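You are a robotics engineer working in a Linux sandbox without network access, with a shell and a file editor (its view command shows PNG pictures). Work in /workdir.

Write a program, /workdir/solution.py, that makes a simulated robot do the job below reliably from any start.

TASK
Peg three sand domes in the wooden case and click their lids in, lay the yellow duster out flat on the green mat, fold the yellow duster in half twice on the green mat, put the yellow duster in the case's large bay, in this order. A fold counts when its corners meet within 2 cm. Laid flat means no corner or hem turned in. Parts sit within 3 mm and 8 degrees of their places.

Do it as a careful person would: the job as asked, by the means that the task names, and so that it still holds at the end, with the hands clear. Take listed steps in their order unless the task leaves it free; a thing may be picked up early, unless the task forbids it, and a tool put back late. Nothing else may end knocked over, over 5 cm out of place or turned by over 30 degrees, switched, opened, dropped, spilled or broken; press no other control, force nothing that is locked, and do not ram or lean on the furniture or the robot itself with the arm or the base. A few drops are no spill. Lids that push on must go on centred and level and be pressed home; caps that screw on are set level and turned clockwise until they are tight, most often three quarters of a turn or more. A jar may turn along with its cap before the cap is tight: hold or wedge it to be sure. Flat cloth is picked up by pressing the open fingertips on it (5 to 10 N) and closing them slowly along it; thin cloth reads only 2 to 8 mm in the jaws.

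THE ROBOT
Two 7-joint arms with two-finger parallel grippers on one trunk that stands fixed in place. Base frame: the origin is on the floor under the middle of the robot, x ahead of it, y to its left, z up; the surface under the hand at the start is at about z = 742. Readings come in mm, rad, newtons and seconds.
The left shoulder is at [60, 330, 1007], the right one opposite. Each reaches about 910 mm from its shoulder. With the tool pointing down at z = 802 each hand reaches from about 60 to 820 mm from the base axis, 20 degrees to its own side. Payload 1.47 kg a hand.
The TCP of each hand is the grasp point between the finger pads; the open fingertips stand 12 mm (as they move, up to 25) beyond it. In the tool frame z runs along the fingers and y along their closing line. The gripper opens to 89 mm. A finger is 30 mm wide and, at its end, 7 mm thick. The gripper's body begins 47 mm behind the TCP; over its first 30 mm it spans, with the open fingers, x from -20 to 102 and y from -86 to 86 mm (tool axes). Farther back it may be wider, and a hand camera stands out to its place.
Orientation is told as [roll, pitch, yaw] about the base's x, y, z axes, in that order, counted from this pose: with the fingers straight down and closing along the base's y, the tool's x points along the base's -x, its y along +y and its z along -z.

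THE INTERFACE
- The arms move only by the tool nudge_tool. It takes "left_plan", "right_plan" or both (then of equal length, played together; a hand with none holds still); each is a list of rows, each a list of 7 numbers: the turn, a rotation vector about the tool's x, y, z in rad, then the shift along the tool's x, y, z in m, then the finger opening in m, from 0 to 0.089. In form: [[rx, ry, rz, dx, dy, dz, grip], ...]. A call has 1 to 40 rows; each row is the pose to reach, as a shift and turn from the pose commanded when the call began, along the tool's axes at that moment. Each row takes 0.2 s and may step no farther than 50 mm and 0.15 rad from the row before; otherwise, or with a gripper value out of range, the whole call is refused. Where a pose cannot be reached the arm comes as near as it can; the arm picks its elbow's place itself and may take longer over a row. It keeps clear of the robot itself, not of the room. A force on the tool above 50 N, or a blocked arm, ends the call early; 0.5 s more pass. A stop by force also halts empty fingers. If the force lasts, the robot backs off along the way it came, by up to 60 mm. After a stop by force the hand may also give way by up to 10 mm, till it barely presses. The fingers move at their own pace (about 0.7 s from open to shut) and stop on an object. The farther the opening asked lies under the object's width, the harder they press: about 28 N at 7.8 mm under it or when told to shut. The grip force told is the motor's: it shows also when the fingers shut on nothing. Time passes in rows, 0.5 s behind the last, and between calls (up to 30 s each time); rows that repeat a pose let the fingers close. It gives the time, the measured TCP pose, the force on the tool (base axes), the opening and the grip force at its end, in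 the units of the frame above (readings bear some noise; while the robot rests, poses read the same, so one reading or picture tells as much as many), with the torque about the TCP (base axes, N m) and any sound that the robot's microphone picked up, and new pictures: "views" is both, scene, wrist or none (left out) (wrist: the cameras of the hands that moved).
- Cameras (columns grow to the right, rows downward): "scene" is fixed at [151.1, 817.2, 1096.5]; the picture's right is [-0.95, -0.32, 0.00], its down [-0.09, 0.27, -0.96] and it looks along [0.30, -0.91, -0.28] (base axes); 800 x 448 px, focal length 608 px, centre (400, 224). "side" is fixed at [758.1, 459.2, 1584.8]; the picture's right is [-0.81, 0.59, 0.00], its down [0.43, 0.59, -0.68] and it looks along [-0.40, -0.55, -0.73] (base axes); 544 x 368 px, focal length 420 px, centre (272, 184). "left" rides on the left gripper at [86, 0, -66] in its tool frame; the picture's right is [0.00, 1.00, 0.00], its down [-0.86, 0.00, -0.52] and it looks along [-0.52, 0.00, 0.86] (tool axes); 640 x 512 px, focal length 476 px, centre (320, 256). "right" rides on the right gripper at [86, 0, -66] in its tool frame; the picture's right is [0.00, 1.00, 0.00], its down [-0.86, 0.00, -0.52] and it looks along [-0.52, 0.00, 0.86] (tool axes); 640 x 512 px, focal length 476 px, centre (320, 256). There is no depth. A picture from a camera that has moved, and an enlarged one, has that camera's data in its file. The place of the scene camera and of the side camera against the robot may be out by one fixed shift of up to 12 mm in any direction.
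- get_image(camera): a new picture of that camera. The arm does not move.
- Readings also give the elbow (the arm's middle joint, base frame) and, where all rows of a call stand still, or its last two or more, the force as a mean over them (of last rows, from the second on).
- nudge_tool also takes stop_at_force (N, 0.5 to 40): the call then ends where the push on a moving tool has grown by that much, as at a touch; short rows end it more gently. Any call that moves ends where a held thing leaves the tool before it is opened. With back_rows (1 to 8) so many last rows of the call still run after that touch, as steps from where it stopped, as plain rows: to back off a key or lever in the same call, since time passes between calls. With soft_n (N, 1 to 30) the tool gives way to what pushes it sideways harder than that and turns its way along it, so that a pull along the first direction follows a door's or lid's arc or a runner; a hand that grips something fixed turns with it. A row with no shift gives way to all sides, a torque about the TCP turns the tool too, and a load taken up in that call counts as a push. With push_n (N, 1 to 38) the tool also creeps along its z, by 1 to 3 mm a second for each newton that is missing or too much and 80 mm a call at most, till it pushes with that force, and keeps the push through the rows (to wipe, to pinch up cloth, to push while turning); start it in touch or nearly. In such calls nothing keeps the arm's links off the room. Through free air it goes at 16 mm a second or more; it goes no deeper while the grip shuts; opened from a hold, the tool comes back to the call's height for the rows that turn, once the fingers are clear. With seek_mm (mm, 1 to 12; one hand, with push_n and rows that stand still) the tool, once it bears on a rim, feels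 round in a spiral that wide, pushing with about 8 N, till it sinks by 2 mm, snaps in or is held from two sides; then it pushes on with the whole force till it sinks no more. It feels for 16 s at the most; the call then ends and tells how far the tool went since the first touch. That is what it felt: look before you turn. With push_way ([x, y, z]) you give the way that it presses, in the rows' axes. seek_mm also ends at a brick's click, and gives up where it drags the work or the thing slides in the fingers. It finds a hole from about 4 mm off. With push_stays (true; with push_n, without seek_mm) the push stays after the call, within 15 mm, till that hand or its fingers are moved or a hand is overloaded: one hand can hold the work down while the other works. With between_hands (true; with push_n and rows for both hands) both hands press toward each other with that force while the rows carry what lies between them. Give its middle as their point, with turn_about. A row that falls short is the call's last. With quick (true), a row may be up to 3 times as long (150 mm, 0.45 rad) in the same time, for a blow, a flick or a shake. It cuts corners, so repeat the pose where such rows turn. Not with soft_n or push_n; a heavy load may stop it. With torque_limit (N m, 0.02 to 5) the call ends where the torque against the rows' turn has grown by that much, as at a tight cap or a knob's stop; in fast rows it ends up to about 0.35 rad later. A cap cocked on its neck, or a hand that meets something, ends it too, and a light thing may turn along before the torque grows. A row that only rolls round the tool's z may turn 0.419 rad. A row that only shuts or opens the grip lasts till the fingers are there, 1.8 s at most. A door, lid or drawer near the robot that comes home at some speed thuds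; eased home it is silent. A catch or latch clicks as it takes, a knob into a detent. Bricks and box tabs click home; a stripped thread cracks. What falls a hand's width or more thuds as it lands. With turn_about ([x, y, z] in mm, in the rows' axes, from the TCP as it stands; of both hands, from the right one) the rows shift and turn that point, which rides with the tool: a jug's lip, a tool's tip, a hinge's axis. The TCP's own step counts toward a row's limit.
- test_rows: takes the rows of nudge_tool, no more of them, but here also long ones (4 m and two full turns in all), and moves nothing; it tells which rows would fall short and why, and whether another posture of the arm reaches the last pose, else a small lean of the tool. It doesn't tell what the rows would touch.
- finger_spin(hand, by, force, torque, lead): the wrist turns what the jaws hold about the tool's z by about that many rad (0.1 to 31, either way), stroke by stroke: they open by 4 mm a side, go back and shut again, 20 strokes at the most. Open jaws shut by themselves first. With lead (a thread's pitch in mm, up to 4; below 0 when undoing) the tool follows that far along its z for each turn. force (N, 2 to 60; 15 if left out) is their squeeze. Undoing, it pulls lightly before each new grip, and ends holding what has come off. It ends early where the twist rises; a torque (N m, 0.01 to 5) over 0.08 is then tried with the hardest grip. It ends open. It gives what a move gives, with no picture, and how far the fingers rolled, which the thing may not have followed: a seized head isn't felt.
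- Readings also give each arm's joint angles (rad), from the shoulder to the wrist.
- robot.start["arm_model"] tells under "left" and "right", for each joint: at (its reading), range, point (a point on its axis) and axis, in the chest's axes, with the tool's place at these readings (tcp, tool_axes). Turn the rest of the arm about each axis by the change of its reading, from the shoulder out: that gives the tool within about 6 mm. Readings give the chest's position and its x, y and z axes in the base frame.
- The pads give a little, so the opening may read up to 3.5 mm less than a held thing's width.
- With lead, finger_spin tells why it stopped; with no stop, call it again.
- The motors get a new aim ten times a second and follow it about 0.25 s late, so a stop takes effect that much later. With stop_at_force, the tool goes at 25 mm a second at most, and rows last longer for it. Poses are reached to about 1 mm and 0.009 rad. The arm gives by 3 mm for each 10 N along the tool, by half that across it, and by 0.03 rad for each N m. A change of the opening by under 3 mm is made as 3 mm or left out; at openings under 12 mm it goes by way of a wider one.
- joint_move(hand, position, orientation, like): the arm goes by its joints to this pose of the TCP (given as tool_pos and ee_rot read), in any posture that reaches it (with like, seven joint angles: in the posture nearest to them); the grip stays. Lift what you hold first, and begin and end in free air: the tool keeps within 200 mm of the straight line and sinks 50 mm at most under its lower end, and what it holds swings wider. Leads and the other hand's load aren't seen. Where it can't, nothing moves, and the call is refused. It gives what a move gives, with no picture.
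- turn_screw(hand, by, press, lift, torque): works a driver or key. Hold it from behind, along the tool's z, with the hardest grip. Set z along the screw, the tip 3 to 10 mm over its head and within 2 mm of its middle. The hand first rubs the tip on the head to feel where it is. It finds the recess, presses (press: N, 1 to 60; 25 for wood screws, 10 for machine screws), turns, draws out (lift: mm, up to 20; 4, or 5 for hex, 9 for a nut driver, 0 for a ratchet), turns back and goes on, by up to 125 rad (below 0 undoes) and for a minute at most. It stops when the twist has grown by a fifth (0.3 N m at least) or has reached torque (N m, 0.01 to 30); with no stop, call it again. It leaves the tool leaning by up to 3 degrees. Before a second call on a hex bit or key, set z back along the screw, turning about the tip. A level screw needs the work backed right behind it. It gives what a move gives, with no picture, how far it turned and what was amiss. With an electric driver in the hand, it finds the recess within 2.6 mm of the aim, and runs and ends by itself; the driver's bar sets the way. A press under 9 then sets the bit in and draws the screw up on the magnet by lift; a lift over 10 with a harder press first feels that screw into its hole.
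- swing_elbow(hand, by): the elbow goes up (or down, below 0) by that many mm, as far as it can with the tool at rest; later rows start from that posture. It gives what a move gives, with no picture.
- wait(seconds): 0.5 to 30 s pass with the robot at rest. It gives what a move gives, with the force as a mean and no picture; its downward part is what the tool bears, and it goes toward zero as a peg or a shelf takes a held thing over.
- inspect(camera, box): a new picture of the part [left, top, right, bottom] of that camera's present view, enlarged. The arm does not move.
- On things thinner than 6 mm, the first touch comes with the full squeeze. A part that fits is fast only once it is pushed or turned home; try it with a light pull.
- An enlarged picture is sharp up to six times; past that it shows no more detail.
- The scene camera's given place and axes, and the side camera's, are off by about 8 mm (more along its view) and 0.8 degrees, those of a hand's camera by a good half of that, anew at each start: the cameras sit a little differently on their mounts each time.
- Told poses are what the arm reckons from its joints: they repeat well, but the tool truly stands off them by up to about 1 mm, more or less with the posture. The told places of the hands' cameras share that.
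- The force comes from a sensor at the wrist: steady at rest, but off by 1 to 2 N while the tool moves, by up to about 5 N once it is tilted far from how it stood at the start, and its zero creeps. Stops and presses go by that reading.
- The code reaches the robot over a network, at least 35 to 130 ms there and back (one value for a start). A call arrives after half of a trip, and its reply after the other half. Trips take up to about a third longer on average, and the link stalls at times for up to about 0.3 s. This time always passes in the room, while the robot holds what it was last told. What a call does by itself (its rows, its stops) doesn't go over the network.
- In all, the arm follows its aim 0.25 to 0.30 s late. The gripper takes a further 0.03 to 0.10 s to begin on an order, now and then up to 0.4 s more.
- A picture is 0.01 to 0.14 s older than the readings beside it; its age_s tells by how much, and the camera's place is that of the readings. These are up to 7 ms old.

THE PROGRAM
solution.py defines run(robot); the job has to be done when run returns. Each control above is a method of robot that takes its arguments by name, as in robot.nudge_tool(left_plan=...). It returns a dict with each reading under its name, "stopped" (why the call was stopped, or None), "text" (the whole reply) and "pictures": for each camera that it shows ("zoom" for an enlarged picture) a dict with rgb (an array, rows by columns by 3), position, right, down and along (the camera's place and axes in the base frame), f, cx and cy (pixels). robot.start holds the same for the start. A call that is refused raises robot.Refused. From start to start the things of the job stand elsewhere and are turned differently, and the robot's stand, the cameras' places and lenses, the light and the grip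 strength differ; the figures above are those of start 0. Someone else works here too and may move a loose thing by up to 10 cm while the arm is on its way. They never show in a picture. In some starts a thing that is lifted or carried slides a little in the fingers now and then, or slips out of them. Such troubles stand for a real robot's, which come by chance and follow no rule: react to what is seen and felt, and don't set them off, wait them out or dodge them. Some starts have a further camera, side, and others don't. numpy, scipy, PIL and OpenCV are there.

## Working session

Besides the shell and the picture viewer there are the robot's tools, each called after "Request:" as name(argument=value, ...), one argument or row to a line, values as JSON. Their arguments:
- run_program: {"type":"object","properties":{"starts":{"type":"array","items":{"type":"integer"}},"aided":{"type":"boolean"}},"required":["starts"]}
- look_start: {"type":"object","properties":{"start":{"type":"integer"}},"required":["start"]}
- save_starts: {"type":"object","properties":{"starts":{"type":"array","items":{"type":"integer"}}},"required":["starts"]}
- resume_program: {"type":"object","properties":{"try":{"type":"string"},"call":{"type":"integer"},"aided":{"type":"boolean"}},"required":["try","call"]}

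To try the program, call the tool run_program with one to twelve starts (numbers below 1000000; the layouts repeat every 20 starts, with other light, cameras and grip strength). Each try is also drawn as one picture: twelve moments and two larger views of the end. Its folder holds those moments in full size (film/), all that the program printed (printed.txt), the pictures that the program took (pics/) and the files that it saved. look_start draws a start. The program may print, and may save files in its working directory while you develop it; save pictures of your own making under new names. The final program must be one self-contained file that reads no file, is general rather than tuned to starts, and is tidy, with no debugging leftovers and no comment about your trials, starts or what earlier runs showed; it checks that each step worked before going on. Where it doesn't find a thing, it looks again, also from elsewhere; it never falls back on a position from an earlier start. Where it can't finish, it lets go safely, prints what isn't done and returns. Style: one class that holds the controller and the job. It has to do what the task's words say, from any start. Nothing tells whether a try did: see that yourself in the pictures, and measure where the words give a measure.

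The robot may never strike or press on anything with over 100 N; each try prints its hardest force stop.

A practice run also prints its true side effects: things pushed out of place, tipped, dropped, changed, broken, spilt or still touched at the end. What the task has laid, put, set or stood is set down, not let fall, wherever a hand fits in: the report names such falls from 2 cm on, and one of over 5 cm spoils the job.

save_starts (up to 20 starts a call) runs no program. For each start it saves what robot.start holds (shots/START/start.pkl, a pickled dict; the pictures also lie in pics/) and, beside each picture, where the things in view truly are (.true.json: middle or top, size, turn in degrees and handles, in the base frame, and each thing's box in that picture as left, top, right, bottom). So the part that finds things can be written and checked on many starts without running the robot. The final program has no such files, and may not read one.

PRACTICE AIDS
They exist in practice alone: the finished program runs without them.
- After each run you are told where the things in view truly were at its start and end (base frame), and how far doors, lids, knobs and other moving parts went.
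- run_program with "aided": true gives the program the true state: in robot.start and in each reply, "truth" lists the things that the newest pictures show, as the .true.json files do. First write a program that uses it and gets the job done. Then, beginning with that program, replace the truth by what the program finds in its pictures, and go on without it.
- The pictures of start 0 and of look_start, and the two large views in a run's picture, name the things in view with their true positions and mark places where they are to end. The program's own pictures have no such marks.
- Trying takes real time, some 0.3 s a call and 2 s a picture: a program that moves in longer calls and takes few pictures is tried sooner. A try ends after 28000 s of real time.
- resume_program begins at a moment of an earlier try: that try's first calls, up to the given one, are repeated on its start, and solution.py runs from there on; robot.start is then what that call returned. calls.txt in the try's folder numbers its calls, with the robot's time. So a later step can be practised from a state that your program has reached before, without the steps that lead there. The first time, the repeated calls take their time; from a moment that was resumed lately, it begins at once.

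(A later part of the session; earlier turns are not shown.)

```bash
cd /workdir; cat src/e_cloth.py | head -270
```

```text
    # ------------------------------------------------------------------ the duster: looking and pinching

    def rest_pose(self, hand):
        place = np.array([480, self.case[1] + 290, 1040] if hand == 'left' else [560, self.wall + 230, 1040])
        return place, np.array([self.easy_yaw(hand, place), 0, 0]), 89

    def find_duster(self, name='top'):
        """Looks down on the mat beside the case, and again from elsewhere until the whole duster shows."""
        over = np.array([self.near_x + 180, self.case[1] - 305])
        for attempt in range(5):
            pose = self.view_pose('right', at(over, TABLE), 560, -1.5 * np.pi)
            self.travel({'left': self.rest_pose('left'), 'right': (*pose, 89)}, 860)
            for h in HANDS:
                self.tidy_arm(h)
            self.open_wide('right')
            shape = self.duster_shape(self.picture('right', name))
            self.cloth_truth()  #dbg
            if shape is not None and shape.cut is None:
                return shape
            self.log('look again', None if shape is None else shape.cut)  #dbg
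            aim = shape.cut if shape is not None else self.case[:2] + [100 * attempt - 100, -100]
            over = over + unit(aim - over) * 90
        raise Trouble('the duster is not to be seen whole')

    @staticmethod
    def spot(xy, ridge, inward, opening=40, play=0.0, neat=False, deeper=None, most=np.inf):
        """A place to pinch: the way its ridge will run (give or take play) and the way into the cloth. In a neat
        pinch the inner finger stays put, and the ridge is spread out afterwards. The spot moves by deeper for each
        mm more of opening; a pinch thicker than most has caught a second layer."""
        return SimpleNamespace(xy=xy, ridge=ridge, inward=inward, opening=opening, play=play, neat=neat, most=most,
                               deeper=inward / 2 if deeper is None else deeper, shut=xy + neat * inward * opening / 2)

    def pinch_poses(self, hand, spot):
        """The ways in which a hand can stand on a spot with its fingers' faces along the spot's ridge."""
        found, easy = [], self.easy_yaw(hand, spot.xy)
        floor = min(self.ground(spot.xy, 0), CASE_FLOOR)
        tips = UP * tip_length(spot.opening)
        fingers = tips + [[x, s * (spot.opening / 2 + y), z] for x in (-16, 16) for s in (-1, 1) for y, z in ((8, 0), (20, -25))]
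        for half_turn, off in itertools.product((0, 1, -1), (0, 0.25, -0.25, 0.5, -0.5, 0.8, -0.8, 1.2, -1.2, 1.57)):
            if abs(off) <= spot.play:
                yaw = easy + wrap(spot.ridge - easy, np.pi) + half_turn * np.pi + off
                pose = self.best_pose(hand, at(spot.xy, floor), yaw, leans=np.outer(np.arange(-12, 16) * -0.05, heading(yaw)))
                pose.cost = 2 * pose.cost + abs(off) + 0.15 * abs(yaw - easy)
                axes = axes_of(pose.attitude)
                pose.place = pose.place + axes @ (FINGERTIP - tips)
                outer = pose.place + fingers @ axes.T
                if pose.lack < 6 and (self.ground(outer[:, :2], 6) <= np.maximum(outer[:, 2], floor)).all():
                    found.append(pose)
        return sorted(found, key=lambda pose: pose.cost)[:5]

    def hover(self, openings, ways, clear=45):
        """Brings the hands over the first poses of their ways, ready to follow them."""
        self.travel({h: (*self.free_pose(h, way[0].place + UP * clear, way[0].attitude), openings[h]) for h, way in ways.items()}, 850)
        for h, way in ways.items():
            self.mind_elbow(h, [(pose.place, pose.attitude) for pose in way] + [(way[-1].place + UP * 60, way[-1].attitude)])

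    def press(self, hands, force):
        """Lowers fingertips that stand just over the cloth until they press on it."""
        for _ in range(3):
            self.shift(hands, 0, push_n=force, hold=3)
            hands = [h for h in hands if self.read(h, 'wrist_force')[2] < 0.65 * force]
            if not hands:
                return

    def work_fingers(self, openings, drifts, force):
        """Slowly opens or shuts fingertips that press on the cloth, while each hand moves by its drift. The fingers
        grow longer as they shut, so the hands make up for that."""
        steps = int(max(abs(opening - self.grip[h]) for h, opening in openings.items()) // 6.5) + 1
        ways = {}
        for h, opening in openings.items():
            first, along = self.grip[h], axes_of(self.attitude[h])[:, 2] * (1 if opening > self.grip[h] else 0.7)
            ways[h] = [(self.place[h] + drifts[h] * (w - first) / (opening - first) + along * (tip_length(first) - tip_length(w)), None, w)
                       for w in np.maximum(np.linspace(first, opening, steps + 1)[1:], 12)]
        self.play(ways, hold=1, push_n=force)

    def gather(self, poses, openings, drifts, force=7):
        """Presses the open fingertips down at these poses, shuts them slowly and lifts them a little. Meanwhile each
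        hand moves by its drift times the way of a finger."""
        hands = list(poses)
        self.play({h: [(pose.place + UP * 25, pose.attitude, openings[h]), (pose.place + UP * 5, None, None)]
                   for h, pose in poses.items()}, step=25)
        self.press(hands, force)
        self.say('press', hands)  #dbg
        with suppress(Slipped):
            self.work_fingers(dict.fromkeys(hands, 12), {h: drifts[h] * (openings[h] - 12) / 2 for h in hands}, force)
        self.say('worked', hands)  #dbg
        stalled = hands
        for drift, opening in ((5, 7), (0, 0), (0, 0)):
            with suppress(Slipped):
                self.play({h: [(self.place[h] + UP * 3 + drifts[h] * drift, None, opening), (None, None, None), (None, None, 0)]
                           for h in stalled})
            self.say('shut', stalled)  #dbg
            stalled = [h for h in stalled if self.read(h, 'finger_force') < 14 and self.read(h, 'width') > 5]
            if not stalled:
                break
        self.lift(hands, 25)
        self.say('lifted', hands)  #dbg

    def pinch(self, spots, ways, clear=45, tries=4):
        """Pinches up a ridge of cloth at each spot. A hand that misses tries again with a larger bite, and one that
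        has caught two layers with a smaller one."""
        hands, places = list(spots), {h: ways[h][0].place for h in spots}
        self.hover({h: spots[h].opening for h in hands}, ways, clear)
        for h, spot in spots.items():
            spot.outer = -np.sign(axes_of(ways[h][0].attitude)[:2, 1] @ spot.inward)
        for attempt in range(tries):
            self.gather({h: SimpleNamespace(place=places[h], attitude=ways[h][0].attitude) for h in hands},
                        {h: spots[h].opening for h in hands}, {h: -self.outward(h, spots[h]) * spots[h].neat for h in hands})
            widths = {h: self.read(h, 'width') for h in hands}
            hands = [h for h in hands if widths[h] < 1.8 or (widths[h] > spots[h].most and attempt < 2)]
            if not hands:
                return
            self.log('MISS', hands, widths)  #dbg
            held = {h: spots[h] for h in (hands if attempt < tries - 1 else spots) if self.holds(h)}
            if held:
                self.shift(held, -UP * 24, step=13)
                self.spread(held)
            for h in hands:
                bite = -8 if widths[h] >= 1.8 else 8 if spots[h].opening >= 40 else 5
                spots[h].opening, places[h] = spots[h].opening + bite, places[h] + at(spots[h].deeper * bite, 0)
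        self.lift(list(spots), 45)
        raise Trouble('a pinch missed')

    def outward(self, hand, spot):
        """The level way from the inner finger to the outer one."""
        return at(unit(axes_of(self.attitude[hand])[:2, 1]), 0) * spot.outer

    def lift(self, hands, by):
        """Raises the hands, also where something slips from them on the way."""
        ways = {h: [(*self.free_pose(h, self.place[h] + UP * by, self.attitude[h]), None)] if by > 30
                else [(self.place[h] + UP * by, None, None)] for h in hands}
        for _ in range(3):
            with suppress(Slipped):
                return self.play(ways, step=15)

    def holds(self, hand):
        return self.grip[hand] < 5 and self.read(hand, 'width') > 0.6

    def spread(self, spots, sweep=0):
        """Undoes pinches: the fingers press and open, in a neat pinch the outer one alone, and move outward by sweep."""
        self.press(spots, 4)
        openings = {h: spot.opening + 8 for h, spot in spots.items()}
        self.work_fingers(openings, {h: self.outward(h, spot) * (spot.neat * openings[h] / 2 + sweep) for h, spot in spots.items()}, 4)
        self.say('spread', spots)  #dbg

    def canted(self, hand, tip, outward):
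        """A pose with the fingertips at tip, and the outer one a little lower than the inner where the arm allows."""
        yaw, lean = self.attitude[hand][0], self.attitude[hand][1:]
        leans = np.outer(np.arange(-15, 16) * 0.05, heading(yaw)) - 0.02 * outward[:2]
        pose = self.best_pose(hand, tip, yaw, leans[norm(leans - lean).argmin()], leans)
        return pose if pose.lack < 10 else self.best_pose(hand, tip, yaw, lean)

    def release(self, spots, onward=None):
        """Lets go of cloth that lies. Either the ridges are tipped over by that much in the way of the drag, or the
        hands land inward, so that the loose corners trail under the outer fingers, and these spread the ridges out."""
        if onward is None:
            sweep, out = 14, {h: self.outward(h, spot) for h, spot in spots.items()}
            self.carry_cloth({h: [self.canted(h, at(self.fingertip(h) - out[h] * sweep, TABLE + 5), out[h])] for h in spots}, step=7)
            self.true_corners('landed')  #dbg
            self.spread(spots, sweep)
        else:
            self.shift(spots, -UP * 10, step=7)
            self.play({h: [(None, None, 20), (self.place[h] + UP * 6, None, None),
                           (*self.free_pose(h, self.place[h] + at(onward, 9), self.attitude[h]), None)] for h in spots}, step=14)
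        self.lift(list(spots), 45)

    def let_go(self):
        """Lays whatever cloth the hands still hold on the mat, opens them and lifts them clear."""
        for _ in range(4):
            try:
                if self.read('right', 'elbow')[1] < self.wall + 145:
                    self.shift(['right'], np.array([50.0, 30, 5]), step=20)
                holding = [h for h in HANDS if self.holds(h)]
                if len(holding) == 1 and self.fingertip(holding[0])[2] > TABLE + 120:
                    other = HANDS[holding[0] == 'left']
                    self.travel({other: self.rest_pose(other)}, 860)
                    above = at([self.near_x + 170, self.left_y - 130], self.fingertip(holding[0])[2])
                    self.carry_cloth({holding[0]: [self.best_pose(holding[0], above, self.attitude[holding[0]][0])]}, step=35)
                if holding:
                    tips = {h: self.fingertip(h) for h in holding}
                    self.carry_cloth({h: [self.best_pose(h, at(tip, self.ground(tip[:2], 25) + 20), self.attitude[h][0], self.attitude[h][1:])]
                                      for h, tip in tips.items()}, step=35)
                    self.shift(holding, 0, grip=30, hold=1)
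                for h in HANDS:
                    if self.fingertip(h)[2] < TABLE + 80:
                        self.lift([h], 60)
                return self.travel({'left': self.rest_pose('left')}, 860)
            except Trouble as trouble:
                self.log('TROUBLE again', trouble)  #dbg
        self.shift(HANDS, UP * 20, grip=30, hold=1)

    # ------------------------------------------------------------------ the duster: laying

    def lay_by_one(self, spot):
        """Hangs the duster from one spot and drags it out on the mat, so that a corner trails on the left.
        Gives the place where the hand let go, or None if the spot is out of reach."""
        start, end = np.array([self.near_x + 50, self.left_y - 15]), np.array([self.near_x + 290, self.left_y - 360])
        best = None
        for pose in self.pinch_poses('right', spot):
            yaw = pose.attitude[0]
            turn = np.clip(self.easy_yaw('right', end) - yaw, -1, 1)
            way = [self.best_pose('right', tip, yaw + turn * s) for s, tip in
                   ((0.2, at(spot.xy, TABLE + 230)), (1, at(start, TABLE + 455)),
                    (1, at((start + end) / 2, TABLE + 230)), (1, at(end, TABLE + 18)))]
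            cost = pose.cost + sum(p.cost for p in way) / 4
            if max(p.lack for p in way) < 15 and (best is None or cost < best[0]):
                best = cost, pose, way
        if best is None:
            return None
        _, pose, way = best
        self.pinch({'right': spot}, {'right': [pose] + way}, clear=90)
        self.play({'right': [(p.place, p.attitude, None) for p in way[:2]]}, hold=2)
        self.play({'right': [(p.place, p.attitude, None) for p in way[2:]]}, step=38)
        self.say('laid', ['right'])  #dbg
        self.release({'right': spot}, unit(end - start) * 22)
        return end

    @staticmethod
    def lay(end, drag, length, longest, tip=None, from_left=False):
        """A two-handed lay: where it ends, whether it is dragged away from the robot (1) or towards it (-1), the
        length that hangs below the hands, the most that may lie between them, and how far the pinches are tipped over."""
        return SimpleNamespace(end=np.array(end), drag=np.array([drag, 0.0]), length=length, longest=longest, tip=tip, from_left=from_left)

    @staticmethod
    def stations(held, lay, span):
        """The stations from the pinch up to where the cloth hangs, and from there down to where it lies and up again."""
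        middle, angle = (held['left'] + held['right']) / 2, bearing(held['left'] - held['right'])
        turn = wrap(np.pi / 2 - angle)
        end = lay.end - [0, span / 2 * lay.from_left]
        hang = end - lay.drag * (lay.length + 30)
        up = [(middle + (hang - middle) * onward ** 2, angle + turn * onward, TABLE + 25 + lay.length * rise, turn * onward)
              for onward, rise in ((0.25, 0.34), (0.5, 0.68), (0.75, 1), (1, 1))]
        down = [(hang + (end - hang) * s, angle + turn, TABLE + height, turn) for s, height in
                ((0, lay.length + 22), (0.33, lay.length * 0.7), (0.66, lay.length * 0.36), (0.9, 30), (1, 13 if lay.tip else 20))]
        return up, down + [(end + lay.drag * (lay.tip or 0), angle + turn, TABLE + 70, turn)]

    def pair_way(self, hand, yaw, stations, span):
        """A hand's poses at stations (middle, direction from right to left, height, turn from the pinch)."""
        return [self.best_pose(hand, at(middle + SIGN[hand] * heading(angle) * span / 2, z), yaw + turn) for middle, angle, z, turn in stations]

    def plan_pair(self, spots, lay=None):
        """Chooses how two hands stand on their spots so that both can follow the whole lay; None if they cannot."""
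        held = {h: spots[h].shut for h in HANDS}
        near = norm(held['left'] - held['right'])
        choices = {}
        for h in HANDS:
            choices[h] = []
            for pose in self.pinch_poses(h, spots[h]):
                way = [pose]
                for part, span in enumerate((near, max(near, lay.longest - 8)) if lay else ()):
                    way += self.pair_way(h, pose.attitude[0], self.stations(held, lay, span)[part], span)
                if max(p.lack for p in way) < 15:
                    choices[h].append((pose.cost + np.mean([p.cost for p in way]), way))
        best = None
        for (left_cost, left), (right_cost, right) in itertools.product(*choices.values()):
            gap = min(self.arms_gap(a, b) for a, b in zip(left, right))
            cost = left_cost + right_cost + max(20 - gap, 0) / 20
            if gap > -2 and (best is None or cost < best.cost):
                best = SimpleNamespace(cost=cost, gap=gap, spots=spots, lay=lay, ways={'left': left, 'right': right})
        return best

    def lay_by_two(self, plan, slack=1.0):
        """Pinches, hangs the duster taut between the hands and drags it down onto its place."""
        spots, lay = plan.spots, plan.lay
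        self.log('plan cost %.2f gap %.0f' % (plan.cost, plan.gap))  #dbg
        self.pinch(spots, plan.ways)
        yaws = {h: plan.ways[h][0].attitude[0] for h in HANDS}
        held = {h: self.fingertip(h)[:2] for h in HANDS}
        span = norm(held['left'] - held['right']) - slack
```

```bash
cd /workdir; sed -n 271,520p src/e_cloth.py
```

```text
        def follow(stations, **options):
            self.carry_cloth({h: self.pair_way(h, yaws[h], stations, span) for h in HANDS}, **options)

        up = self.stations(held, lay, max(span, lay.longest - 40))[0]
        follow(up, step=40, hold=1)
        self.say('up', HANDS)  #dbg
        if lay.longest > span:
            slack, span = span, lay.longest
            follow(up[-1:], stop_at_force=2.5)
            self.say('taut from %.0f to %.0f' % (slack, norm(self.fingertip('left') - self.fingertip('right'))), HANDS)  #dbg
            span = max(slack, norm(self.fingertip('left') - self.fingertip('right')) - 8)
        down = self.stations(held, lay, span)[1]
        self.mind_elbow('right', [(pose.place, pose.attitude) for pose in self.pair_way('right', yaws['right'], down, span)])
        follow(down[:1], hold=2)
        if self.mode['film']: self.picture('left', 'hang'); self.picture('right', 'hang'); self.cloth_truth()  #dbg
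        follow(down[1:-1], step=32)
        self.say('laid', HANDS)  #dbg
        self.release(spots, lay.tip and lay.drag * lay.tip)

    def both_ways(self, a, b):
        """Two places as (left hand's, right hand's), the likelier order first."""
        middle = (a.point + b.point) / 2
        across = perp(sum(unit(middle - self.shoulder[h][:2]) for h in HANDS))
        return [(a, b), (b, a)][::1 if (a.point - b.point) @ across > 0 else -1]

    # ------------------------------------------------------------------ the duster: unfolding

    def tip_near(self, shape, index):
        """The outline's tip at this index, or a blunt one made there."""
        point = shape.line[index]
        near = [t for t in shape.tips if norm(t.point - point) < 22]
        if not near:
            near = [SimpleNamespace(index=index, point=point, real=0.0, blunt=10.0, inward=unit(shape.centre - point))]
            shape.tips += near
        return min(near, key=lambda t: norm(t.point - point))

    def plan_ends(self, shape, head):
        """A lay by the corner that trailed behind one hand and by the duster's other end."""
        first = self.tip_near(shape, np.argmax(norm(shape.line - head)))
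        last = self.tip_near(shape, np.argmax(norm(shape.line - first.point)))
        for left, right in self.both_ways(first, last):
            across = unit(left.point - right.point)
            spots = {h: self.spot(t.point + unit(t.inward + s * across) * 28, bearing(across), s * across, play=1.57)
                     for h, t, s in (('left', left, -1), ('right', right, 1))}
            plan = self.plan_pair(spots, self.lay([self.near_x + 25, self.left_y - 20], -1, 0.92 * SIDE, 1.35 * SIDE, 22, True))
            if plan:
                plan.likely = [(np.array([1, 0]), 1.0)] + [
                    (unit([-0.3, s]), 0.8 if t is first else 0.35) for t, s in ((left, 1), (right, -1))]
                return plan
        return None

    def plan_hem(self, shape, likely, over):
        """A lay by two neighbouring corners. The outline's tips may be where a fold meets a hem; likely tells in
        which ways the last lay has put true corners outermost, and how surely."""
        openness = np.clip((shape.area / DUSTER.prod() - 0.5) / 0.3, 0.25, 0.8)
        known = [(self.tip_near(shape, np.argmax(shape.line @ way)), value) for way, value in likely]
        for tip in shape.tips:
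            tip.trust = max([openness * tip.real] + [value + 0.3 * tip.real for t, value in known if t is tip])
        found = []
        for a, b in itertools.permutations(shape.tips, 2):
            between = np.roll(shape.line, -a.index, 0)[:(b.index - a.index) % len(shape.line)]
            chord = norm(b.point - a.point)
            if 0.6 * SIDE < chord < 1.12 * SIDE and 2 * len(between) < 1.4 * chord:
                bow = abs(cross(between - a.point, unit(b.point - a.point))).max()
                found.append((a.trust + b.trust - bow / 80 - max(abs(chord - 0.97 * SIDE) - 20, 0) / 100, a, b))
        for score, a, b in sorted(found, key=lambda f: -f[0]):
            self.log('hem', np.round(a.point), np.round(b.point), round(score, 2), round(a.real, 1), round(b.real, 1))  #dbg
            inward = perp(unit(b.point - a.point))
            plans = [self.plan_drag(left, right, inward, over, 3.2 if openness < 0.3 else np.inf) for left, right in self.both_ways(a, b) if score > 0.7]
            if any(plans):
                return min(filter(None, plans), key=lambda plan: plan.cost + 0.5 * plan.lay.drag[0])
        return None

    def plan_drag(self, left, right, inward, over, most):
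        """A lay with the hem ahead, and with the same face up unless the duster is to be turned over."""
        across = unit(left.point - right.point)
        onward = np.sign(cross(across, inward)) * (-1 if over else 1)
        spots = {'left': self.corner_spot(left, -across, inward, most), 'right': self.corner_spot(right, across, inward, most)}
        x = self.near_x + 15 + 30 * over if onward < 0 else max(self.near_x - 25, self.mat[0] + 20) + SIDE + 15 - 30 * over
        plan = self.plan_pair(spots, self.lay([x, self.left_y - SIDE / 2 - 22], onward, SIDE - 15, SIDE - 20, 50 if over else None))
        if plan:
            plan.likely = [(unit([-onward, s]), 0.7) for s in (0.8, -0.8)] + [
                (unit([onward, s]), min(0.4, 0.4 * tip.trust)) for tip, s in ((left, 1), (right, -1))]
        return plan

    def corner_spot(self, tip, along, inward, most):
        if tip.real > 0.5:
            return self.spot(tip.corner + along * 30 + inward * 15, bearing(inward), along, 40, 0.5, True, along / 2 + 0.7 * inward, most)
        into = unit(2 * tip.inward + inward + along)
        return self.spot(tip.point + into * 32, bearing(perp(into)), into, play=1.2, neat=True)

    def single_spots(self, shape, anywhere):
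        """Spots to hang the duster from: the outline's far tips, unless anywhere will do, then any part of its rim."""
        for tip in sorted(shape.tips, key=lambda t: -norm(t.point - shape.centre) * self.random.uniform(0.6, 1)) * (not anywhere):
            yield self.spot(tip.point + tip.inward * 26, bearing(tip.inward), tip.inward, play=1.57)
        for point in self.random.permutation(shape.line[::15]):
            inward = unit(shape.centre - point)
            yield self.spot(point + inward * 26, bearing(inward), inward, play=1.57)

    def pull_hem(self, square, way):
        """Presses two fingertips on the corners of the far hem (way 1) or the near one (-1), and draws them outward
        and apart. Tells whether they were in reach."""
        k = int(np.argmax((square.corners + np.roll(square.corners, -1, 0))[:, 0] * way))
        corners = np.roll(square.corners, -k, 0)
        inward = perp(unit(corners[1] - corners[0]))
        ends = [SimpleNamespace(point=p, blunt=b) for p, b in zip(corners[:2], np.roll(square.blunt, -k))]
        left, right = self.both_ways(*ends)[0]
        across = unit(left.point - right.point)
        spots = {h: self.spot(end.point + unit(inward - s * across) * (17 + end.blunt), bearing(inward), inward, 0, play=0.8)
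                 for h, end, s in (('left', left, 1), ('right', right, -1))}
        plan = self.plan_pair(spots)
        if plan is None:
            return False
        room = corners[:2, 0].min() - self.near_x + 5 if way < 0 else self.near_x + 410 - corners[:2, 0].max()
        onward = -inward * np.clip(room, 0, 75)
        apart = across * (max(square.sides[k - 2] - square.sides[k], 0) + left.blunt + right.blunt + 8) / 2
        for h, s in zip(HANDS, (1, -1)):
            attitude = plan.ways[h][0].attitude
            plan.ways[h].append(self.best_pose(h, at(spots[h].xy + onward + s * apart, TABLE), attitude[0], attitude[1:],
                                               np.outer(np.arange(-15, 16) * 0.05, heading(attitude[0]))))
        self.hover(dict.fromkeys(HANDS, 0), plan.ways)
        self.play({h: [(start.place + UP * 5, start.attitude, None)] for h, (start, _) in plan.ways.items()}, step=22)
        self.press(HANDS, 4)
        self.say('press', HANDS)  #dbg
        self.play({h: [(self.place[h] + end.place - start.place, end.attitude, None)] for h, (start, end) in plan.ways.items()},
                  step=12, hold=1, push_n=4)
        self.say('pulled', HANDS)  #dbg
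        self.lift(HANDS, 45)
        return True

    def short_lines(self, square):
        """Lines across the duster: where they leave its outline, the length that they lack, and whether they run along
        the weave. Those that lack the most come first."""
        a, b, c, d = square.corners
        shares = np.linspace(0.045, 0.955, 5)[:, None]
        longer = square.sides[::2].max() > square.sides[1::2].max()
        lines = [(a, c, norm(c - a) + 3, False), (b, d, norm(d - b) + 3, False)]
        for (p, q, r, s), length in zip(((a, b, d, c), (b, c, a, d)), DUSTER[::1 if longer else -1]):
            lines += [(u, v, length, True) for u, v in zip(p + shares * (q - p), r + shares * (s - r))]
        found = []
        for u, v, length, straight in lines:
            near = square.line[abs(cross(square.line - u, unit(v - u))) < 5]
            if len(near) > 1:
                ends = near[[(near @ (v - u)).argmin(), (near @ (v - u)).argmax()]]
                found.append((ends, length - norm(ends[1] - ends[0]), straight))
        self.log('lacks', [round(f[1]) for f in found])  #dbg
        return sorted((line for line in found if line[1] > 8), key=lambda line: -line[1])

    def plan_strokes(self, ends, hold, start, beyond):
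        """The hands' poses near both ends of a line: where they hold the duster down, and from where to where they
        stroke it outward. None if there is no room for them."""
        ends = min((dict(zip(HANDS, ends[::way])) for way in (1, -1)), key=lambda e: sum(norm(e[h] - self.shoulder[h][:2]) ** 4 for h in HANDS))
        points, yaws, self.end = {}, {}, dict.fromkeys(HANDS, 0)
        for h, other in (HANDS, HANDS[::-1]):
            out, easy = unit(ends[h] - ends[other]), self.easy_yaw(h, ends[h])
            clear = [xy for xy in ends[h] + np.linspace(-20, beyond, 12)[:, None] * out if self.ground(xy, 24) == TABLE and xy[0] > self.mat[0] + 10]
            if not clear:
                return None
            places = ends[h] - hold * out, ends[h] - start * out, clear[-1]
            points[h] = np.array([at(xy, TABLE) for xy in places] + [at(places[0], TABLE + 80), at(places[2], TABLE + 40)])
            yaws[h] = easy + wrap(bearing(perp(out)) - easy, np.pi)
        try:
            return {h: way[:3] for h, way in self.stance(points, yaws).items()}
        except Trouble:
            return None

    def stroke(self, ways, pressed):
        """Each hand in turn strokes outward while the other holds the duster down. Across the weave, where cloth
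        gives, the fingertips only brush it and then pat it."""
        self.hover(dict.fromkeys(HANDS, 0), ways)
        for h, other in (HANDS, HANDS[::-1]):
            start, end = ways[h][1:]
            self.play({g: [(pose.place + UP * z, None, None) for z in (35, 6)] for g, pose in ((h, start), (other, ways[other][0]))}, step=25)
            self.press(HANDS, 3)
            self.press([other], 8)
            self.say('held', HANDS)  #dbg
            if pressed:
                self.shift([h], end.place - start.place, step=10, hold=1, push_n=3)
            else:
                self.shift([h], UP * 3)
                self.shift([h], end.place - start.place, step=12)
                self.press([h], 3)
            self.say('stroked', HANDS)  #dbg
            self.lift(HANDS, 30)

    def brush(self, square):
        """Strokes outward over both ends of the duster's shortest line, to open what is turned in on top there.
        Tells whether there was such a line."""
        for ends, lack, straight in self.short_lines(square):
            start = np.clip(lack + 25, 45, 75)
            ways = self.plan_strokes(ends, max(start, 60), start, min(lack + 8, 50) if straight else min(lack - 8, 40))
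            if ways:
                self.log('line', np.round(ends).tolist(), round(lack), straight)  #dbg
                self.stroke(ways, straight)
                return True
        return False

    @staticmethod
    def flaw(square):
        """By how many mm the outline falls short of that of a flat rectangle."""
        if square is None:
            return np.inf
        return max(square.wavy, square.blunt.max() - 2, abs(square.sides[:2] - square.sides[2:]).max() / 2, square.skew / 5,
                   DUSTER.sum() + 4 - square.sides.sum() / 2)

    def flatten(self, likely):
        """Works the duster open by turns of hanging and dragging it, then smooths it; gives its outline. What stays
        turned in is underneath, and comes on top when the duster is turned over."""
        head, chores, before = None, [], np.inf
        hangs = closed_lays = open_lays = 0
        for turn in range(self.mode['rounds']):
            try:
                shape = self.find_duster()
                square = self.square_of(shape)
                flaw = self.flaw(square)
                self.log('ROUND after %.0f' % flaw, 'area', round(shape.area), square and ('sides', np.round(square.sides).tolist(), 'wavy', round(square.wavy), 'blunt', np.round(square.blunt).tolist(), 'skew', round(square.skew)))  #dbg
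                if flaw < 7 + min(open_lays + 2 * (not chores), 4):
                    if square.centre[0] < self.near_x + 205 or not self.pull_hem(square, -1):
                        return square
                    self.log('DO nearer')  #dbg
                    continue
                if chores[:1] == ['again'] and flaw > before - 3:
                    chores = [chore for chore in chores if chore != 'again']
                done, before = False, flaw
                while chores and flaw < 65 and not done:
                    chore = chores.pop(0)
                    done = self.brush(square) if chore in ('stroke', 'again') else (chore > 0 or flaw < 25) and self.pull_hem(square, chore)
                if done:
                    self.log('DO', chore)  #dbg
                    continue
                closed_lays = 0 if shape.area > 0.7 * DUSTER.prod() else closed_lays
                open_lays = open_lays + 1 if flaw < 45 else 0
                if head is not None:
                    plan, slack = self.plan_ends(shape, head), 25
                else:
                    plan, slack = self.plan_hem(shape, likely, open_lays % 3 == self.mode['over']) if closed_lays < 2 else None, 4
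                self.log('DO', 'one' if plan is None else 'hem%+d' % plan.lay.drag[0] + ' over' * bool(plan.lay.tip) if head is None else 'ends')  #dbg
                hem, head, likely, chores = head is None, None, [], []
                if plan:
                    closed_lays += hem
                    self.lay_by_two(plan, slack)
                    likely, strokes = plan.likely, ['stroke', 'again', 'again']
                    chores = strokes + [1, -1] if plan.lay.tip else [1] + strokes + [-1] if plan.lay.drag[0] < 0 else []
                else:
                    hangs, closed_lays = hangs + 1, 0
                    head = next((end for end in map(self.lay_by_one, self.single_spots(shape, hangs % 2 == 0)) if end is not None), None)
            except Trouble as trouble:
                self.log('TROUBLE', trouble)  #dbg
                self.let_go()
        raise Trouble('the duster does not come flat')
```

```bash
cd /workdir; cat src/a_head.py src/a_solid.py src/b_job.py src/b_motion.py
```

```text
"""Pegs three domes in the case, clicks their lids in, then flattens, folds and stows the duster.

Lengths are in mm and angles in rad, in the base frame. A hand's attitude is (yaw, lean x, lean y):
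the fingers point from straight down towards (lean x, lean y) by that vector's length.
"""
import itertools
from contextlib import suppress
import json, time  #dbg
from types import SimpleNamespace

import cv2
import numpy as np
from PIL import Image  #dbg
from scipy.optimize import least_squares
from scipy.spatial.distance import cdist
from scipy.spatial.transform import Rotation

HANDS = ('left', 'right')
SIGN = {'left': 1, 'right': -1}
TABLE = 742.0
DOWN = np.diag([-1.0, 1.0, -1.0])
UP = np.array([0.0, 0.0, 1.0])
CAMERA, CAMERA_TILT = np.array([86.0, 0.0, -66.0]), 0.544
FINGERTIP = np.array([0.0, 0.0, 25.0])
PAD = 29.0
UPPER_ARM, FOREARM = 297.7, 351.2
# Balls that enclose a hand (tool axes), and the radii of those along its arm from the wrist back.
HAND_BALLS = np.array([[0, 0, 5, 22], [0, 0, -60, 48], [80, 0, -70, 34], [0, 0, -125, 48], [0, 0, -190, 50],
                       [0, 0, -247, 62]], float)
RADII = np.r_[HAND_BALLS[:, 3], 75, 60, 65, 90, 65]
HAND_EDGES = np.array([[102, 28, -47], [102, -28, -47], [104, 0, -80], [-20, 62, -47], [-20, -62, -47],
                       [20, 62, -47], [20, -62, -47], [-45, 0, -95]], float)
# Points on a finger: across it, outward from its pad, and back from its tip.
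FINGER = np.array([(x, y, z) for x in np.linspace(-14.5, 14.5, 7) for y, z in (
    (0, 0), (3.5, 0), (7, 0), (7, 4), (7, 8), (7, 12), (12, 17), (12, 21), (20, 26), (20, 34), (20, 45),
    (0, 6), (0, 12), (0, 18), (0, 24))])
LEANS = np.array([v for v in itertools.product(np.arange(-20, 21) * 0.05, repeat=2) if np.hypot(*v) < 1.03])

GRID = 50.0
CASE_HALF, BOARD_HALF = np.array([152.0, 115.0]), np.array([100.0, 55.0])
CASE_FLOOR, CASE_TOP, BOARD_TOP, PEG_TOP = TABLE + 6, TABLE + 24, TABLE + 8, TABLE + 13.3
BAY_OFFSET, BAY_HALF, PEG_OFFSET, PEG_BAY_HALF = 37.0, 109.0, -112.2, 33.8
PEG_ROW = (-68.5, 0.0, 68.5)
DUSTER = np.array([312.0, 330.0])
SIDE = DUSTER.mean()


class Trouble(Exception):
    """A step did not go as planned."""


class Slipped(Trouble):
    """What a hand held has left it."""


def unit(v):
    v = np.asarray(v, float)
    return v / np.maximum(np.linalg.norm(v, axis=-1, keepdims=True), 1e-9)


def norm(v):
    return np.linalg.norm(v, axis=-1)


def wrap(angle, period=2 * np.pi):
    return (angle + period / 2) % period - period / 2


def heading(angle):
    return np.array([np.cos(angle), np.sin(angle)])


def bearing(v):
    return np.arctan2(v[..., 1], v[..., 0])


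def perp(v):
    return np.array([-v[1], v[0]])


def cross(a, b):
    return a[..., 0] * b[..., 1] - a[..., 1] * b[..., 0]


def at(xy, z):
    return np.array([xy[0], xy[1], z], float)


def local(xy, pose):
    """Places in the axes of a pose (x, y, angle) on the table."""
    ahead = heading(pose[2])
    return (np.asarray(xy)[..., :2] - pose[:2]) @ np.stack([ahead, perp(ahead)], 1)


def placed(xy, pose):
    ahead = heading(pose[2])
    return pose[:2] + np.asarray(xy) @ np.stack([ahead, perp(ahead)])


def outside(*beyond):
    """The distance from a block, given how far a point lies beyond each pair of its faces; negative within."""
    beyond = np.stack(np.broadcast_arrays(*beyond), -1)
    return norm(np.maximum(beyond, 0)) + np.minimum(beyond.max(-1), 0)


def tip_length(opening):
    """How far the fingertips stand beyond the TCP."""
    return FINGERTIP[2] - 13 * (opening / 89) ** 2.5


def finger_points(opening):
    return np.concatenate([FINGER * [1, side, -1] + [0, side * opening / 2, tip_length(opening)] for side in (1, -1)])


def axes_of(attitude):
    """The tool's axes (columns) for one attitude or an array of them."""
    o = np.asarray(attitude, float)
    zero = np.zeros_like(o[..., 0])
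    lean = Rotation.from_rotvec(np.stack([o[..., 2], -o[..., 1], zero], -1))
    return (lean * Rotation.from_rotvec(np.stack([zero, zero, o[..., 0]], -1))).as_matrix() @ DOWN


def attitude_of(axes, yaw_near):
    lean = unit(axes[:2, 2]) * np.arccos(np.clip(-axes[2, 2], -1, 1))
    upright = Rotation.from_rotvec([-lean[1], lean[0], 0]).as_matrix() @ axes
    return np.array([yaw_near + wrap(bearing(-upright[:2, 0]) - yaw_near), *lean])


def angle_between(axes_a, axes_b):
    return Rotation.from_matrix(axes_a.T @ axes_b).magnitude()


def project(pic, points):
    d = np.asarray(points, float) - pic['position']
    depth = np.maximum(d @ pic['along'], 1e-3)
    return np.stack([pic['cx'] + pic['f'] * (d @ pic['right']) / depth,
                     pic['cy'] + pic['f'] * (d @ pic['down']) / depth], -1)


def rays(pic, pixels):
    uv = np.asarray(pixels, float)
    return pic['along'] + ((uv[..., :1] - pic['cx']) * pic['right'] + (uv[..., 1:] - pic['cy']) * pic['down']) / pic['f']


def on_plane(pic, pixels, z):
    d = rays(pic, pixels)
    return pic['position'] + d * (z - pic['position'][2]) / d[..., 2:]


def sphere_points(count):
    k = np.arange(count) + 0.5
    z = 1 - 2 * k / count
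    return np.c_[np.sqrt(1 - z * z)[:, None] * heading(2.39996 * k).T, z]


def turned(kind, parts, rings, step, **handling):
    """A turned thing: convex parts as (radius, height) from its middle, its creases, and the spacing of the points
    that stand for its edges. For handling: its width in the jaws, their opening round it, how far below its middle
    the fingertips may go (best first), how far the hand may lean to put it in, and the height of its middle once
    it is in its place."""
    return SimpleNamespace(kind=kind, parts=[np.array(p, float) for p in parts], rings=rings, step=step, outlines={},
                           radius=max(r for p in parts for r, _ in p), foot=-parts[0][0][1], **handling)


LID = turned('lid', [[(5.6, -6.75), (5.6, -0.25)], [(7.3, -0.25), (7.3, 0.3)], [(6.1, 0.3), (6.1, 1.6), (5.7, 2.4), (4.2, 3.1)]],
             [(5.6, -6.75), (7.3, -0.25), (7.3, 0.3), (6.1, 0.3)], 0.8,
             width=14.4, opening=22, depths=(3.7,), slant=0.23, seat=CASE_FLOOR + 36.3)
DOME = turned('dome', [[(22.6, -18), (22.4, -17), (20.5, -13.5)],
                       [(20.5, -13.5), (20.5, -3), (20.3, 1), (19.6, 5), (18.3, 9), (15.8, 13), (12.2, 16), (9, 18)]],
              [(8.3, 18), (6.35, 18)], 1.8, width=40.8, opening=52, depths=(9, 7, 5), slant=0.55, seat=CASE_FLOOR + 18)
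PEG = turned('peg', [[(12.2, -7), (12.2, -0.6), (11.6, 0)]], [(11.6, 0)], 1.5)
AXES = sphere_points(360)
LID_HANDLE = 6.4


class Job:
    """The controller of both arms and the job that it does."""

    def __init__(self, robot):
        self.robot = robot
        self.reply = robot.start
        model = self.reply['arm_model']
        self.shoulder = {h: np.add(self.reply['chest position'], model[h]['point'][0]) for h in HANDS}
        self.sense = {h: np.sign(model[h]['axis'][0][2]) for h in HANDS}
        self.links = {h: SimpleNamespace(**{k: np.array(v, float) for k, v in model[h].items()}) for h in HANDS}
        self.place, self.attitude, self.grip = {}, {}, {}
        for h in HANDS:
            self.sync(h, rewind=True)
            self.grip[h] = 0.0 if self.read(h, 'finger_force') > 3 else min(89.0, float(self.read(h, 'width')))
        self.wall = self.shoulder['right'][1] - 160
        self.mounts, self.lenses = {h: np.zeros(6) for h in HANDS}, {}
        self.mat, self.near_x, self.left_y, self.case, self.board = None, None, None, None, None
        self.free, self.loose, self.mistaken, self.held = None, {}, [], None
        self.pegged, self.lidded = [None] * 3, [None] * 3
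        self.snaps, self.board_pushes = 0, 0
        self.random = np.random.default_rng(0)
        self.truth, self.shots, self.t0, self.mode = robot.start.get('truth'), 0, time.time(), {}  #dbg

    # ------------------------------------------------------------------ the arms' geometry

    def read(self, hand, name):
        return np.array(self.reply[f'{hand}_{name}'], float)

    def easy_yaw(self, hand, place):
        """The yaw that leaves the last joint in the middle of its range."""
        return bearing(np.asarray(place)[:2] - self.shoulder[hand][:2]) - np.pi

    def arm(self, hand, places, attitudes):
        """Where the arm lies for an array of tool poses, with its elbow up."""
        shoulder, axes = self.shoulder[hand], axes_of(attitudes)
        z = axes[..., 2]
        hand_balls = places[:, None] + HAND_BALLS[:, :3] @ axes.transpose(0, 2, 1)
        flange = hand_balls[:, -1]
        offset = unit((flange - shoulder) * [1, 1, 0])
        for _ in range(3):
            offset = unit(offset - z * (offset * z).sum(1, keepdims=True))
            wrist = flange - 76 * offset
            span, out = norm(wrist - shoulder), unit((wrist - shoulder) * [1, 1, 0])
            rise = np.arcsin((wrist - shoulder)[:, 2] / span) + np.arccos(
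                np.clip((UPPER_ARM ** 2 + span ** 2 - FOREARM ** 2) / (2 * UPPER_ARM * span), -1, 1))
            elbow = shoulder + UPPER_ARM * (out * np.cos(rise)[:, None] + UP * np.sin(rise)[:, None])
            dip = np.arctan2((wrist - elbow)[:, 2], ((wrist - elbow) * out).sum(1)) - 0.222
            forearm = out * np.cos(dip)[:, None] + UP * np.sin(dip)[:, None]
            bend = np.arctan2((z * out).sum(1) * np.sin(dip) - z[:, 2] * np.cos(dip), (z * forearm).sum(1))
            offset = np.where(bend[:, None] > 0.15, forearm, out)
        offset = unit(flange - wrist)
        guess = bearing(places - shoulder) - np.pi - attitudes[:, 0]
        roll = guess + wrap(np.arctan2(-(offset * axes[..., 1]).sum(1), (offset * axes[..., 0]).sum(1)) - guess)
        links = [wrist, (2 * wrist + elbow) / 3, (wrist + 2 * elbow) / 3, elbow, (elbow + shoulder) / 2]
        return SimpleNamespace(axes=axes, balls=np.concatenate([hand_balls, np.stack(links, 1)], 1), wrist=wrist,
                               elbow=elbow, out=out, span=span, bend=bend, roll=roll)

    def wall_shortfall(self, hand, arm):
        """By how much the arm comes too near the wall beside the table."""
        ahead = ((arm.elbow - self.shoulder[hand]) * arm.out).sum(1)
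        swung = self.shoulder[hand][1] + 0.6 * np.minimum(ahead - 52, 0) + 52 * arm.out[:, 1]
        nearest = np.min([(arm.balls[:, :6, 1] - RADII[:6]).min(1) - 25, arm.wrist[:, 1] - 152,
                          np.minimum(arm.elbow[:, 1], swung) - 152], 0)
        return np.maximum(self.wall - nearest, 0)

    def misfit(self, hand, places, attitudes, nearest=190):
        """Zero for tool poses that the arm reaches clear of the room, with its wrist no nearer than that to its
        shoulder; else about the mm that it lacks."""
        arm = self.arm(hand, places, attitudes)
        edges = places[:, None] + HAND_EDGES @ arm.axes.transpose(0, 2, 1)
        lacks = [arm.span - 625, nearest - arm.span, 100 * (0.25 - arm.bend), 100 * (abs(arm.roll) - 2.8),
                 (self.ground(edges, 15) + 8 - edges[..., 2]).max(1),
                 (self.ground(arm.balls[:, 3:7], 40) + 8 + RADII[3:7] - arm.balls[:, 3:7, 2]).max(1)]
        return np.maximum(lacks, 0).sum(0) + self.wall_shortfall(hand, arm)

    def ground(self, xy, margin):
        """The height of what stands at these places: the mat, the case's rim, its large bay or its domes."""
        if self.case is None:
            return np.full(xy.shape[:-1], TABLE)
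        xy = local(xy, self.case)
        blocks = [((PEG_OFFSET, 0), np.array([21, 91]) + margin), ((BAY_OFFSET, 0), BAY_HALF - margin), (0, CASE_HALF + margin)]
        return np.select([(abs(xy - middle) < half).all(-1) for middle, half in blocks], [792.0, CASE_FLOOR, CASE_TOP], TABLE)

    def best_pose(self, hand, tip, yaw, lean=(0, 0), leans=LEANS, flat=True):
        """The pose that fits and leans most nearly as asked, with the fingertips (flat: their lowest edge) at tip."""
        for options in (np.array([lean], float), leans):
            attitudes = np.c_[np.full(len(options), yaw), options]
            axes = axes_of(attitudes)
            places = tip - axes @ FINGERTIP + flat * UP * (15 * abs(axes[:, 2, :1]) + 5 * abs(axes[:, 2, 1:2]))
            lack = self.misfit(hand, places, attitudes)
            cost = norm(options - lean) + 0.1 * lack
            k = np.argmin(cost)
            if lack[k] == 0:
                break
        return SimpleNamespace(place=places[k], attitude=attitudes[k], lack=lack[k], cost=cost[k])

    @staticmethod
    def gaps_between(lefts, rights):
        """The room between the arms for each of these left and each of these right ones, given by their balls."""
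        apart = cdist(lefts.reshape(-1, 3), rights.reshape(-1, 3)).reshape(len(lefts), len(RADII), len(rights), -1)
        return (apart - RADII[:, None, None] - RADII).min((1, 3))

    def arms_gap(self, left, right):
        return self.gaps_between(*(self.arm(h, p.place[None], p.attitude[None]).balls for h, p in zip(HANDS, (left, right))))[0, 0]

    def chain(self, hand, joints):
        """The TCP, the tool's axes, the elbow and the Jacobian for an array of joint angles."""
        links = self.links[hand]
        turn, shift = np.tile(np.eye(3), (len(joints), 1, 1)), self.shoulder[hand] - links.point[0]
        points, axes = [], []
        for point, axis, change in zip(links.point, unit(links.axis), (joints - links.at).T):
            points.append(turn @ point + shift)
            axes.append(turn @ axis)
            turn = turn @ Rotation.from_rotvec(np.outer(change, axis)).as_matrix()
            shift = points[-1] - turn @ point
        tcp = turn @ links.tcp + shift
        jacobian = np.concatenate([np.cross(axes, tcp - points) / 1000, axes], 2).transpose(1, 2, 0)
        return tcp, turn @ links.tool_axes.T, points[3], jacobian

    def reach(self, hand, joints, place, axes):
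        """The joint angles and the elbow with which an arm reaches a pose nearby; like the arm, it changes them least."""
        for _ in range(2):
            tcp, tool, elbow, jacobian = self.chain(hand, joints)
            error = np.c_[(place - tcp) / 1000, Rotation.from_matrix(axes @ tool.transpose(0, 2, 1)).as_rotvec()]
            inverse = jacobian.transpose(0, 2, 1) @ np.linalg.inv(jacobian @ jacobian.transpose(0, 2, 1) + 1e-5 * np.eye(6))
            joints = joints + (inverse @ error[..., None])[..., 0]
        return joints, elbow

    def elbow_room(self, hand, joints, way):
        """How far each of these postures keeps the elbow off the wall and high up, and the joints off their limits
        and off the shoulder's dead point, while the hand follows the way."""
        room, (low, high) = np.full(len(joints), np.inf), self.links[hand].range.T
        for (a, u), (b, v) in zip([(self.place[hand], self.attitude[hand])] + way, way):
            for s in np.linspace(0, 1, 2 + int(norm(b - a) / 30 + norm(v - u) / 0.15))[1:]:
                joints, elbow = self.reach(hand, joints, a + s * (b - a), axes_of(u + s * (v - u)))
                room = np.min([room, elbow[:, 1] - self.wall - 140, elbow[:, 2] - TABLE - 220, abs(elbow[:, 1]) - 60,
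                               15 + 100 * np.minimum(joints - low, high - joints).min(1),
                               50 * np.hypot(joints[:, 1], np.cos(joints[:, 2]))], 0)
        return room

    # ------------------------------------------------------------------ motion

    def order(self, control, **arguments):
        try:
            self.reply = control(**arguments)
        except self.robot.Refused as refusal:
            raise Trouble(f'a move was refused: {refusal}') from None
        self.watch()  #dbg

    def mind_elbow(self, hand, way):
        """Swivels an arm about its resting hand where the posture that it has leaves too little room on that way."""
        place, axes = self.place[hand], axes_of(self.attitude[hand])
        postures = [self.read(hand, 'joint angles')[None]]
        if self.elbow_room(hand, postures[0], way)[0] > 18:
            return
        for sign in (1, -1):
            onward = sign * np.eye(7)[0]
            for _ in range(12):
                free = np.linalg.svd(self.chain(hand, postures[-1])[3][0])[2][-1]
                onward = free * np.sign(free @ onward)
                postures.append(self.reach(hand, postures[-1] + 0.2 * onward, place, axes)[0])
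            postures.reverse()
        postures = np.concatenate(postures)
        room = self.elbow_room(hand, postures, way)
        room = np.minimum(room[1:-1], (room[:-2] + room[2:]) / 2)
        steps = int(np.argmax(np.minimum(room, 35) - 0.7 * abs(np.arange(-11, 12)))) - 11
        self.log('elbow', hand, steps, np.round(room[[11, 11 + steps]]))  #dbg
        for k in np.linspace(0, steps, 1 + (abs(steps) + 2) // 3)[1:]:
            self.move_joints(hand, place, axes, postures[12 + round(k)])
        if steps: self.log('   joints off', np.round(self.read(hand, 'joint angles') - postures[12 + steps], 2).tolist())  #dbg

    def sync(self, hand, rewind=False):
        """Takes the measured pose for the commanded one; with rewind, the yaw's whole turns come from the joints."""
        self.place[hand] = self.read(hand, 'tool_pos')
        if rewind:
            yaw = self.easy_yaw(hand, self.place[hand]) - self.sense[hand] * self.read(hand, 'joint angles')[6]
        else:
            yaw = self.attitude[hand][0]
        self.attitude[hand] = attitude_of(self.tool_axes(hand), yaw)

    def tool_axes(self, hand):
        return Rotation.from_euler('xyz', self.read(hand, 'ee_rot')).as_matrix() @ DOWN

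    def fingertip(self, hand):
        return self.place[hand] + axes_of(self.attitude[hand]) @ FINGERTIP

    def play(self, ways, step=45.0, hold=0, **options):
        """Takes the hands through their waypoints (place, attitude, opening; None keeps a value) together."""
        turn = 0.13
        if options.get('quick'):
            step, turn = 90.0, 0.33
        now = {h: (self.place[h], self.attitude[h], self.grip[h]) for h in ways}
        poses = {h: [] for h in ways}
        for points in zip(*ways.values()):
            goal = {h: [old if new is None else np.array(new, float) for old, new in zip(now[h], point)]
                    for h, point in zip(ways, points)}
            rows = max(1, *(int(np.ceil(max(norm(goal[h][0] - now[h][0]) / step,
                                            1.08 * norm(goal[h][1] - now[h][1]) / turn))) for h in ways))
            for h, s in itertools.product(ways, np.arange(1, rows + 1) / rows):
                poses[h].append((now[h][0] + s * (goal[h][0] - now[h][0]), now[h][1] + s * (goal[h][1] - now[h][1]),
                                 float(goal[h][2])))
            now = goal
        for h in ways:
            poses[h] += poses[h][-1:] * hold
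        for first in range(0, max(map(len, poses.values())), 40):
            self.nudge({h: poses[h][first:first + 40] for h in ways}, options)
            if self.reply['stopped']:
                if 'stop_at_force' in options:
                    return
                raise (Slipped if 'left the tool' in self.reply['stopped'] else Trouble)(self.reply['stopped'])

    def nudge(self, poses, options):
        plans = {}
        for h, rows in poses.items():
            back = axes_of(self.attitude[h]).T
            plans[h + '_plan'] = [[*map(float, Rotation.from_matrix(back @ axes_of(o)).as_rotvec()),
                                   *map(float, back @ (p - self.place[h]) / 1000), g / 1000] for p, o, g in rows]
        self.order(self.robot.nudge_tool, **plans, **options)
        self.snaps += any(line.startswith('heard') and 'snap' in line for line in self.reply['text'].split('\n'))
        worst = 0
        for h, rows in poses.items():
            self.place[h], self.attitude[h], self.grip[h] = rows[-1]
            off = norm(self.place[h] - self.read(h, 'tool_pos'))
            turned = angle_between(axes_of(self.attitude[h]), self.tool_axes(h))
            felt = self.reply['stopped'] or 'push_n' in options
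            if felt or off > 1.5 or turned > 0.02:
                if not felt and (off > 6 or turned > 0.03): self.log('short', h, round(off, 1), round(turned, 3), self.notes())  #dbg
                self.sync(h)
            else:
                self.place[h] = 0.65 * self.place[h] + 0.35 * self.read(h, 'tool_pos')
            worst = max(worst, 0 if felt else off + 100 * turned)
        if worst > 30:
            raise Trouble('a hand fell short of its aim')

    def shift(self, hands, by, grip=None, **options):
        self.play({h: [(self.place[h] + by, None, grip)] for h in hands}, **options)

    def free_pose(self, hand, place, attitude):
        """The pose, or one near it that fits: leant about the fingertips, and moved off the wall if need be."""
        pose = self.best_pose(hand, place + axes_of(attitude) @ FINGERTIP, attitude[0], attitude[1:], flat=False)
        aside = self.wall_shortfall(hand, self.arm(hand, pose.place[None], pose.attitude[None]))[0]
        return pose.place + [aside, aside, 0], pose.attitude

    def travel(self, goals, height=0.0):
        """Brings hands to (place, attitude, opening) through free air, no lower than height on the way."""
        ways = {}
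        for h, (place, attitude, grip) in goals.items():
            start, end = (at(p, max(p[2], height)) for p in (self.place[h], place))
            ways[h] = [(*self.free_pose(h, start + s * (end - start), self.attitude[h] + s * (attitude - self.attitude[h])),
                        grip if s else None) for s in np.linspace(0, 1, 5)] + [(place, attitude, grip)]
        if all(place[2] >= height for place, _, _ in goals.values()):
            ways = {h: way[:-2] + way[-1:] for h, way in ways.items()}
        if all(self.place[h][2] >= height for h in goals):
            ways = {h: way[1:] for h, way in ways.items()}
        for h, way in ways.items():
            self.mind_elbow(h, [pose[:2] for pose in way])
        self.play(ways, quick=True, hold=1)

    def move_joints(self, hand, place, axes, like):
        self.order(self.robot.joint_move, hand=hand, position=place.tolist(), like=[float(q) for q in like],
                   orientation=Rotation.from_matrix(axes @ DOWN).as_euler('xyz').tolist())
        self.sync(hand, rewind=True)
        if self.reply['stopped']:
            raise Trouble(self.reply['stopped'])

    def posture(self, hand, place, attitude):
        """Goes to a pose by the joints, ending with the elbow up and the shoulder half turned."""
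        arm = self.arm(hand, place[None], attitude[None])
        way, sense = bearing(arm.out[0]), self.sense[hand]
        first = 0.5 * way + 0.1 if hand == 'right' else way
        self.move_joints(hand, place, axes_of(attitude), [sense * first, 0, sense * (way - first), 2, 0, 1.2, sense * arm.roll[0]])

    def tidy_arm(self, hand):
        """Brings an elbow that has strayed sideways or down back up."""
        place, attitude = self.place[hand], self.attitude[hand]
        strayed = norm(self.read(hand, 'elbow') - self.arm(hand, place[None], attitude[None]).elbow[0])
        if strayed > 90 or abs(self.read(hand, 'joint angles')[0]) > 1.4:
            self.posture(hand, place, attitude)

    def open_wide(self, hand):
        if self.read(hand, 'width') < 87:
            self.shift([hand], 0, grip=89, hold=2)

    def view_pose(self, hand, aim, distance, yaw, tilt=0.0):
        """The pose that fits and has the camera look at aim from that far, as nearly as it can from straight above
        (or tilted by so much, with the tool more upright)."""
        lean = (tilt - CAMERA_TILT) * heading(yaw)
        attitudes = np.c_[np.full(len(LEANS) + 1, yaw), np.r_[[lean], LEANS]]
        axes = axes_of(attitudes)
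        places = aim - axes @ (CAMERA + distance * np.array([-np.sin(CAMERA_TILT), 0, np.cos(CAMERA_TILT)]))
        k = np.argmin(norm(attitudes[:, 1:] - lean) + 0.1 * self.misfit(hand, places, attitudes))
        return places[k], attitudes[k]
```

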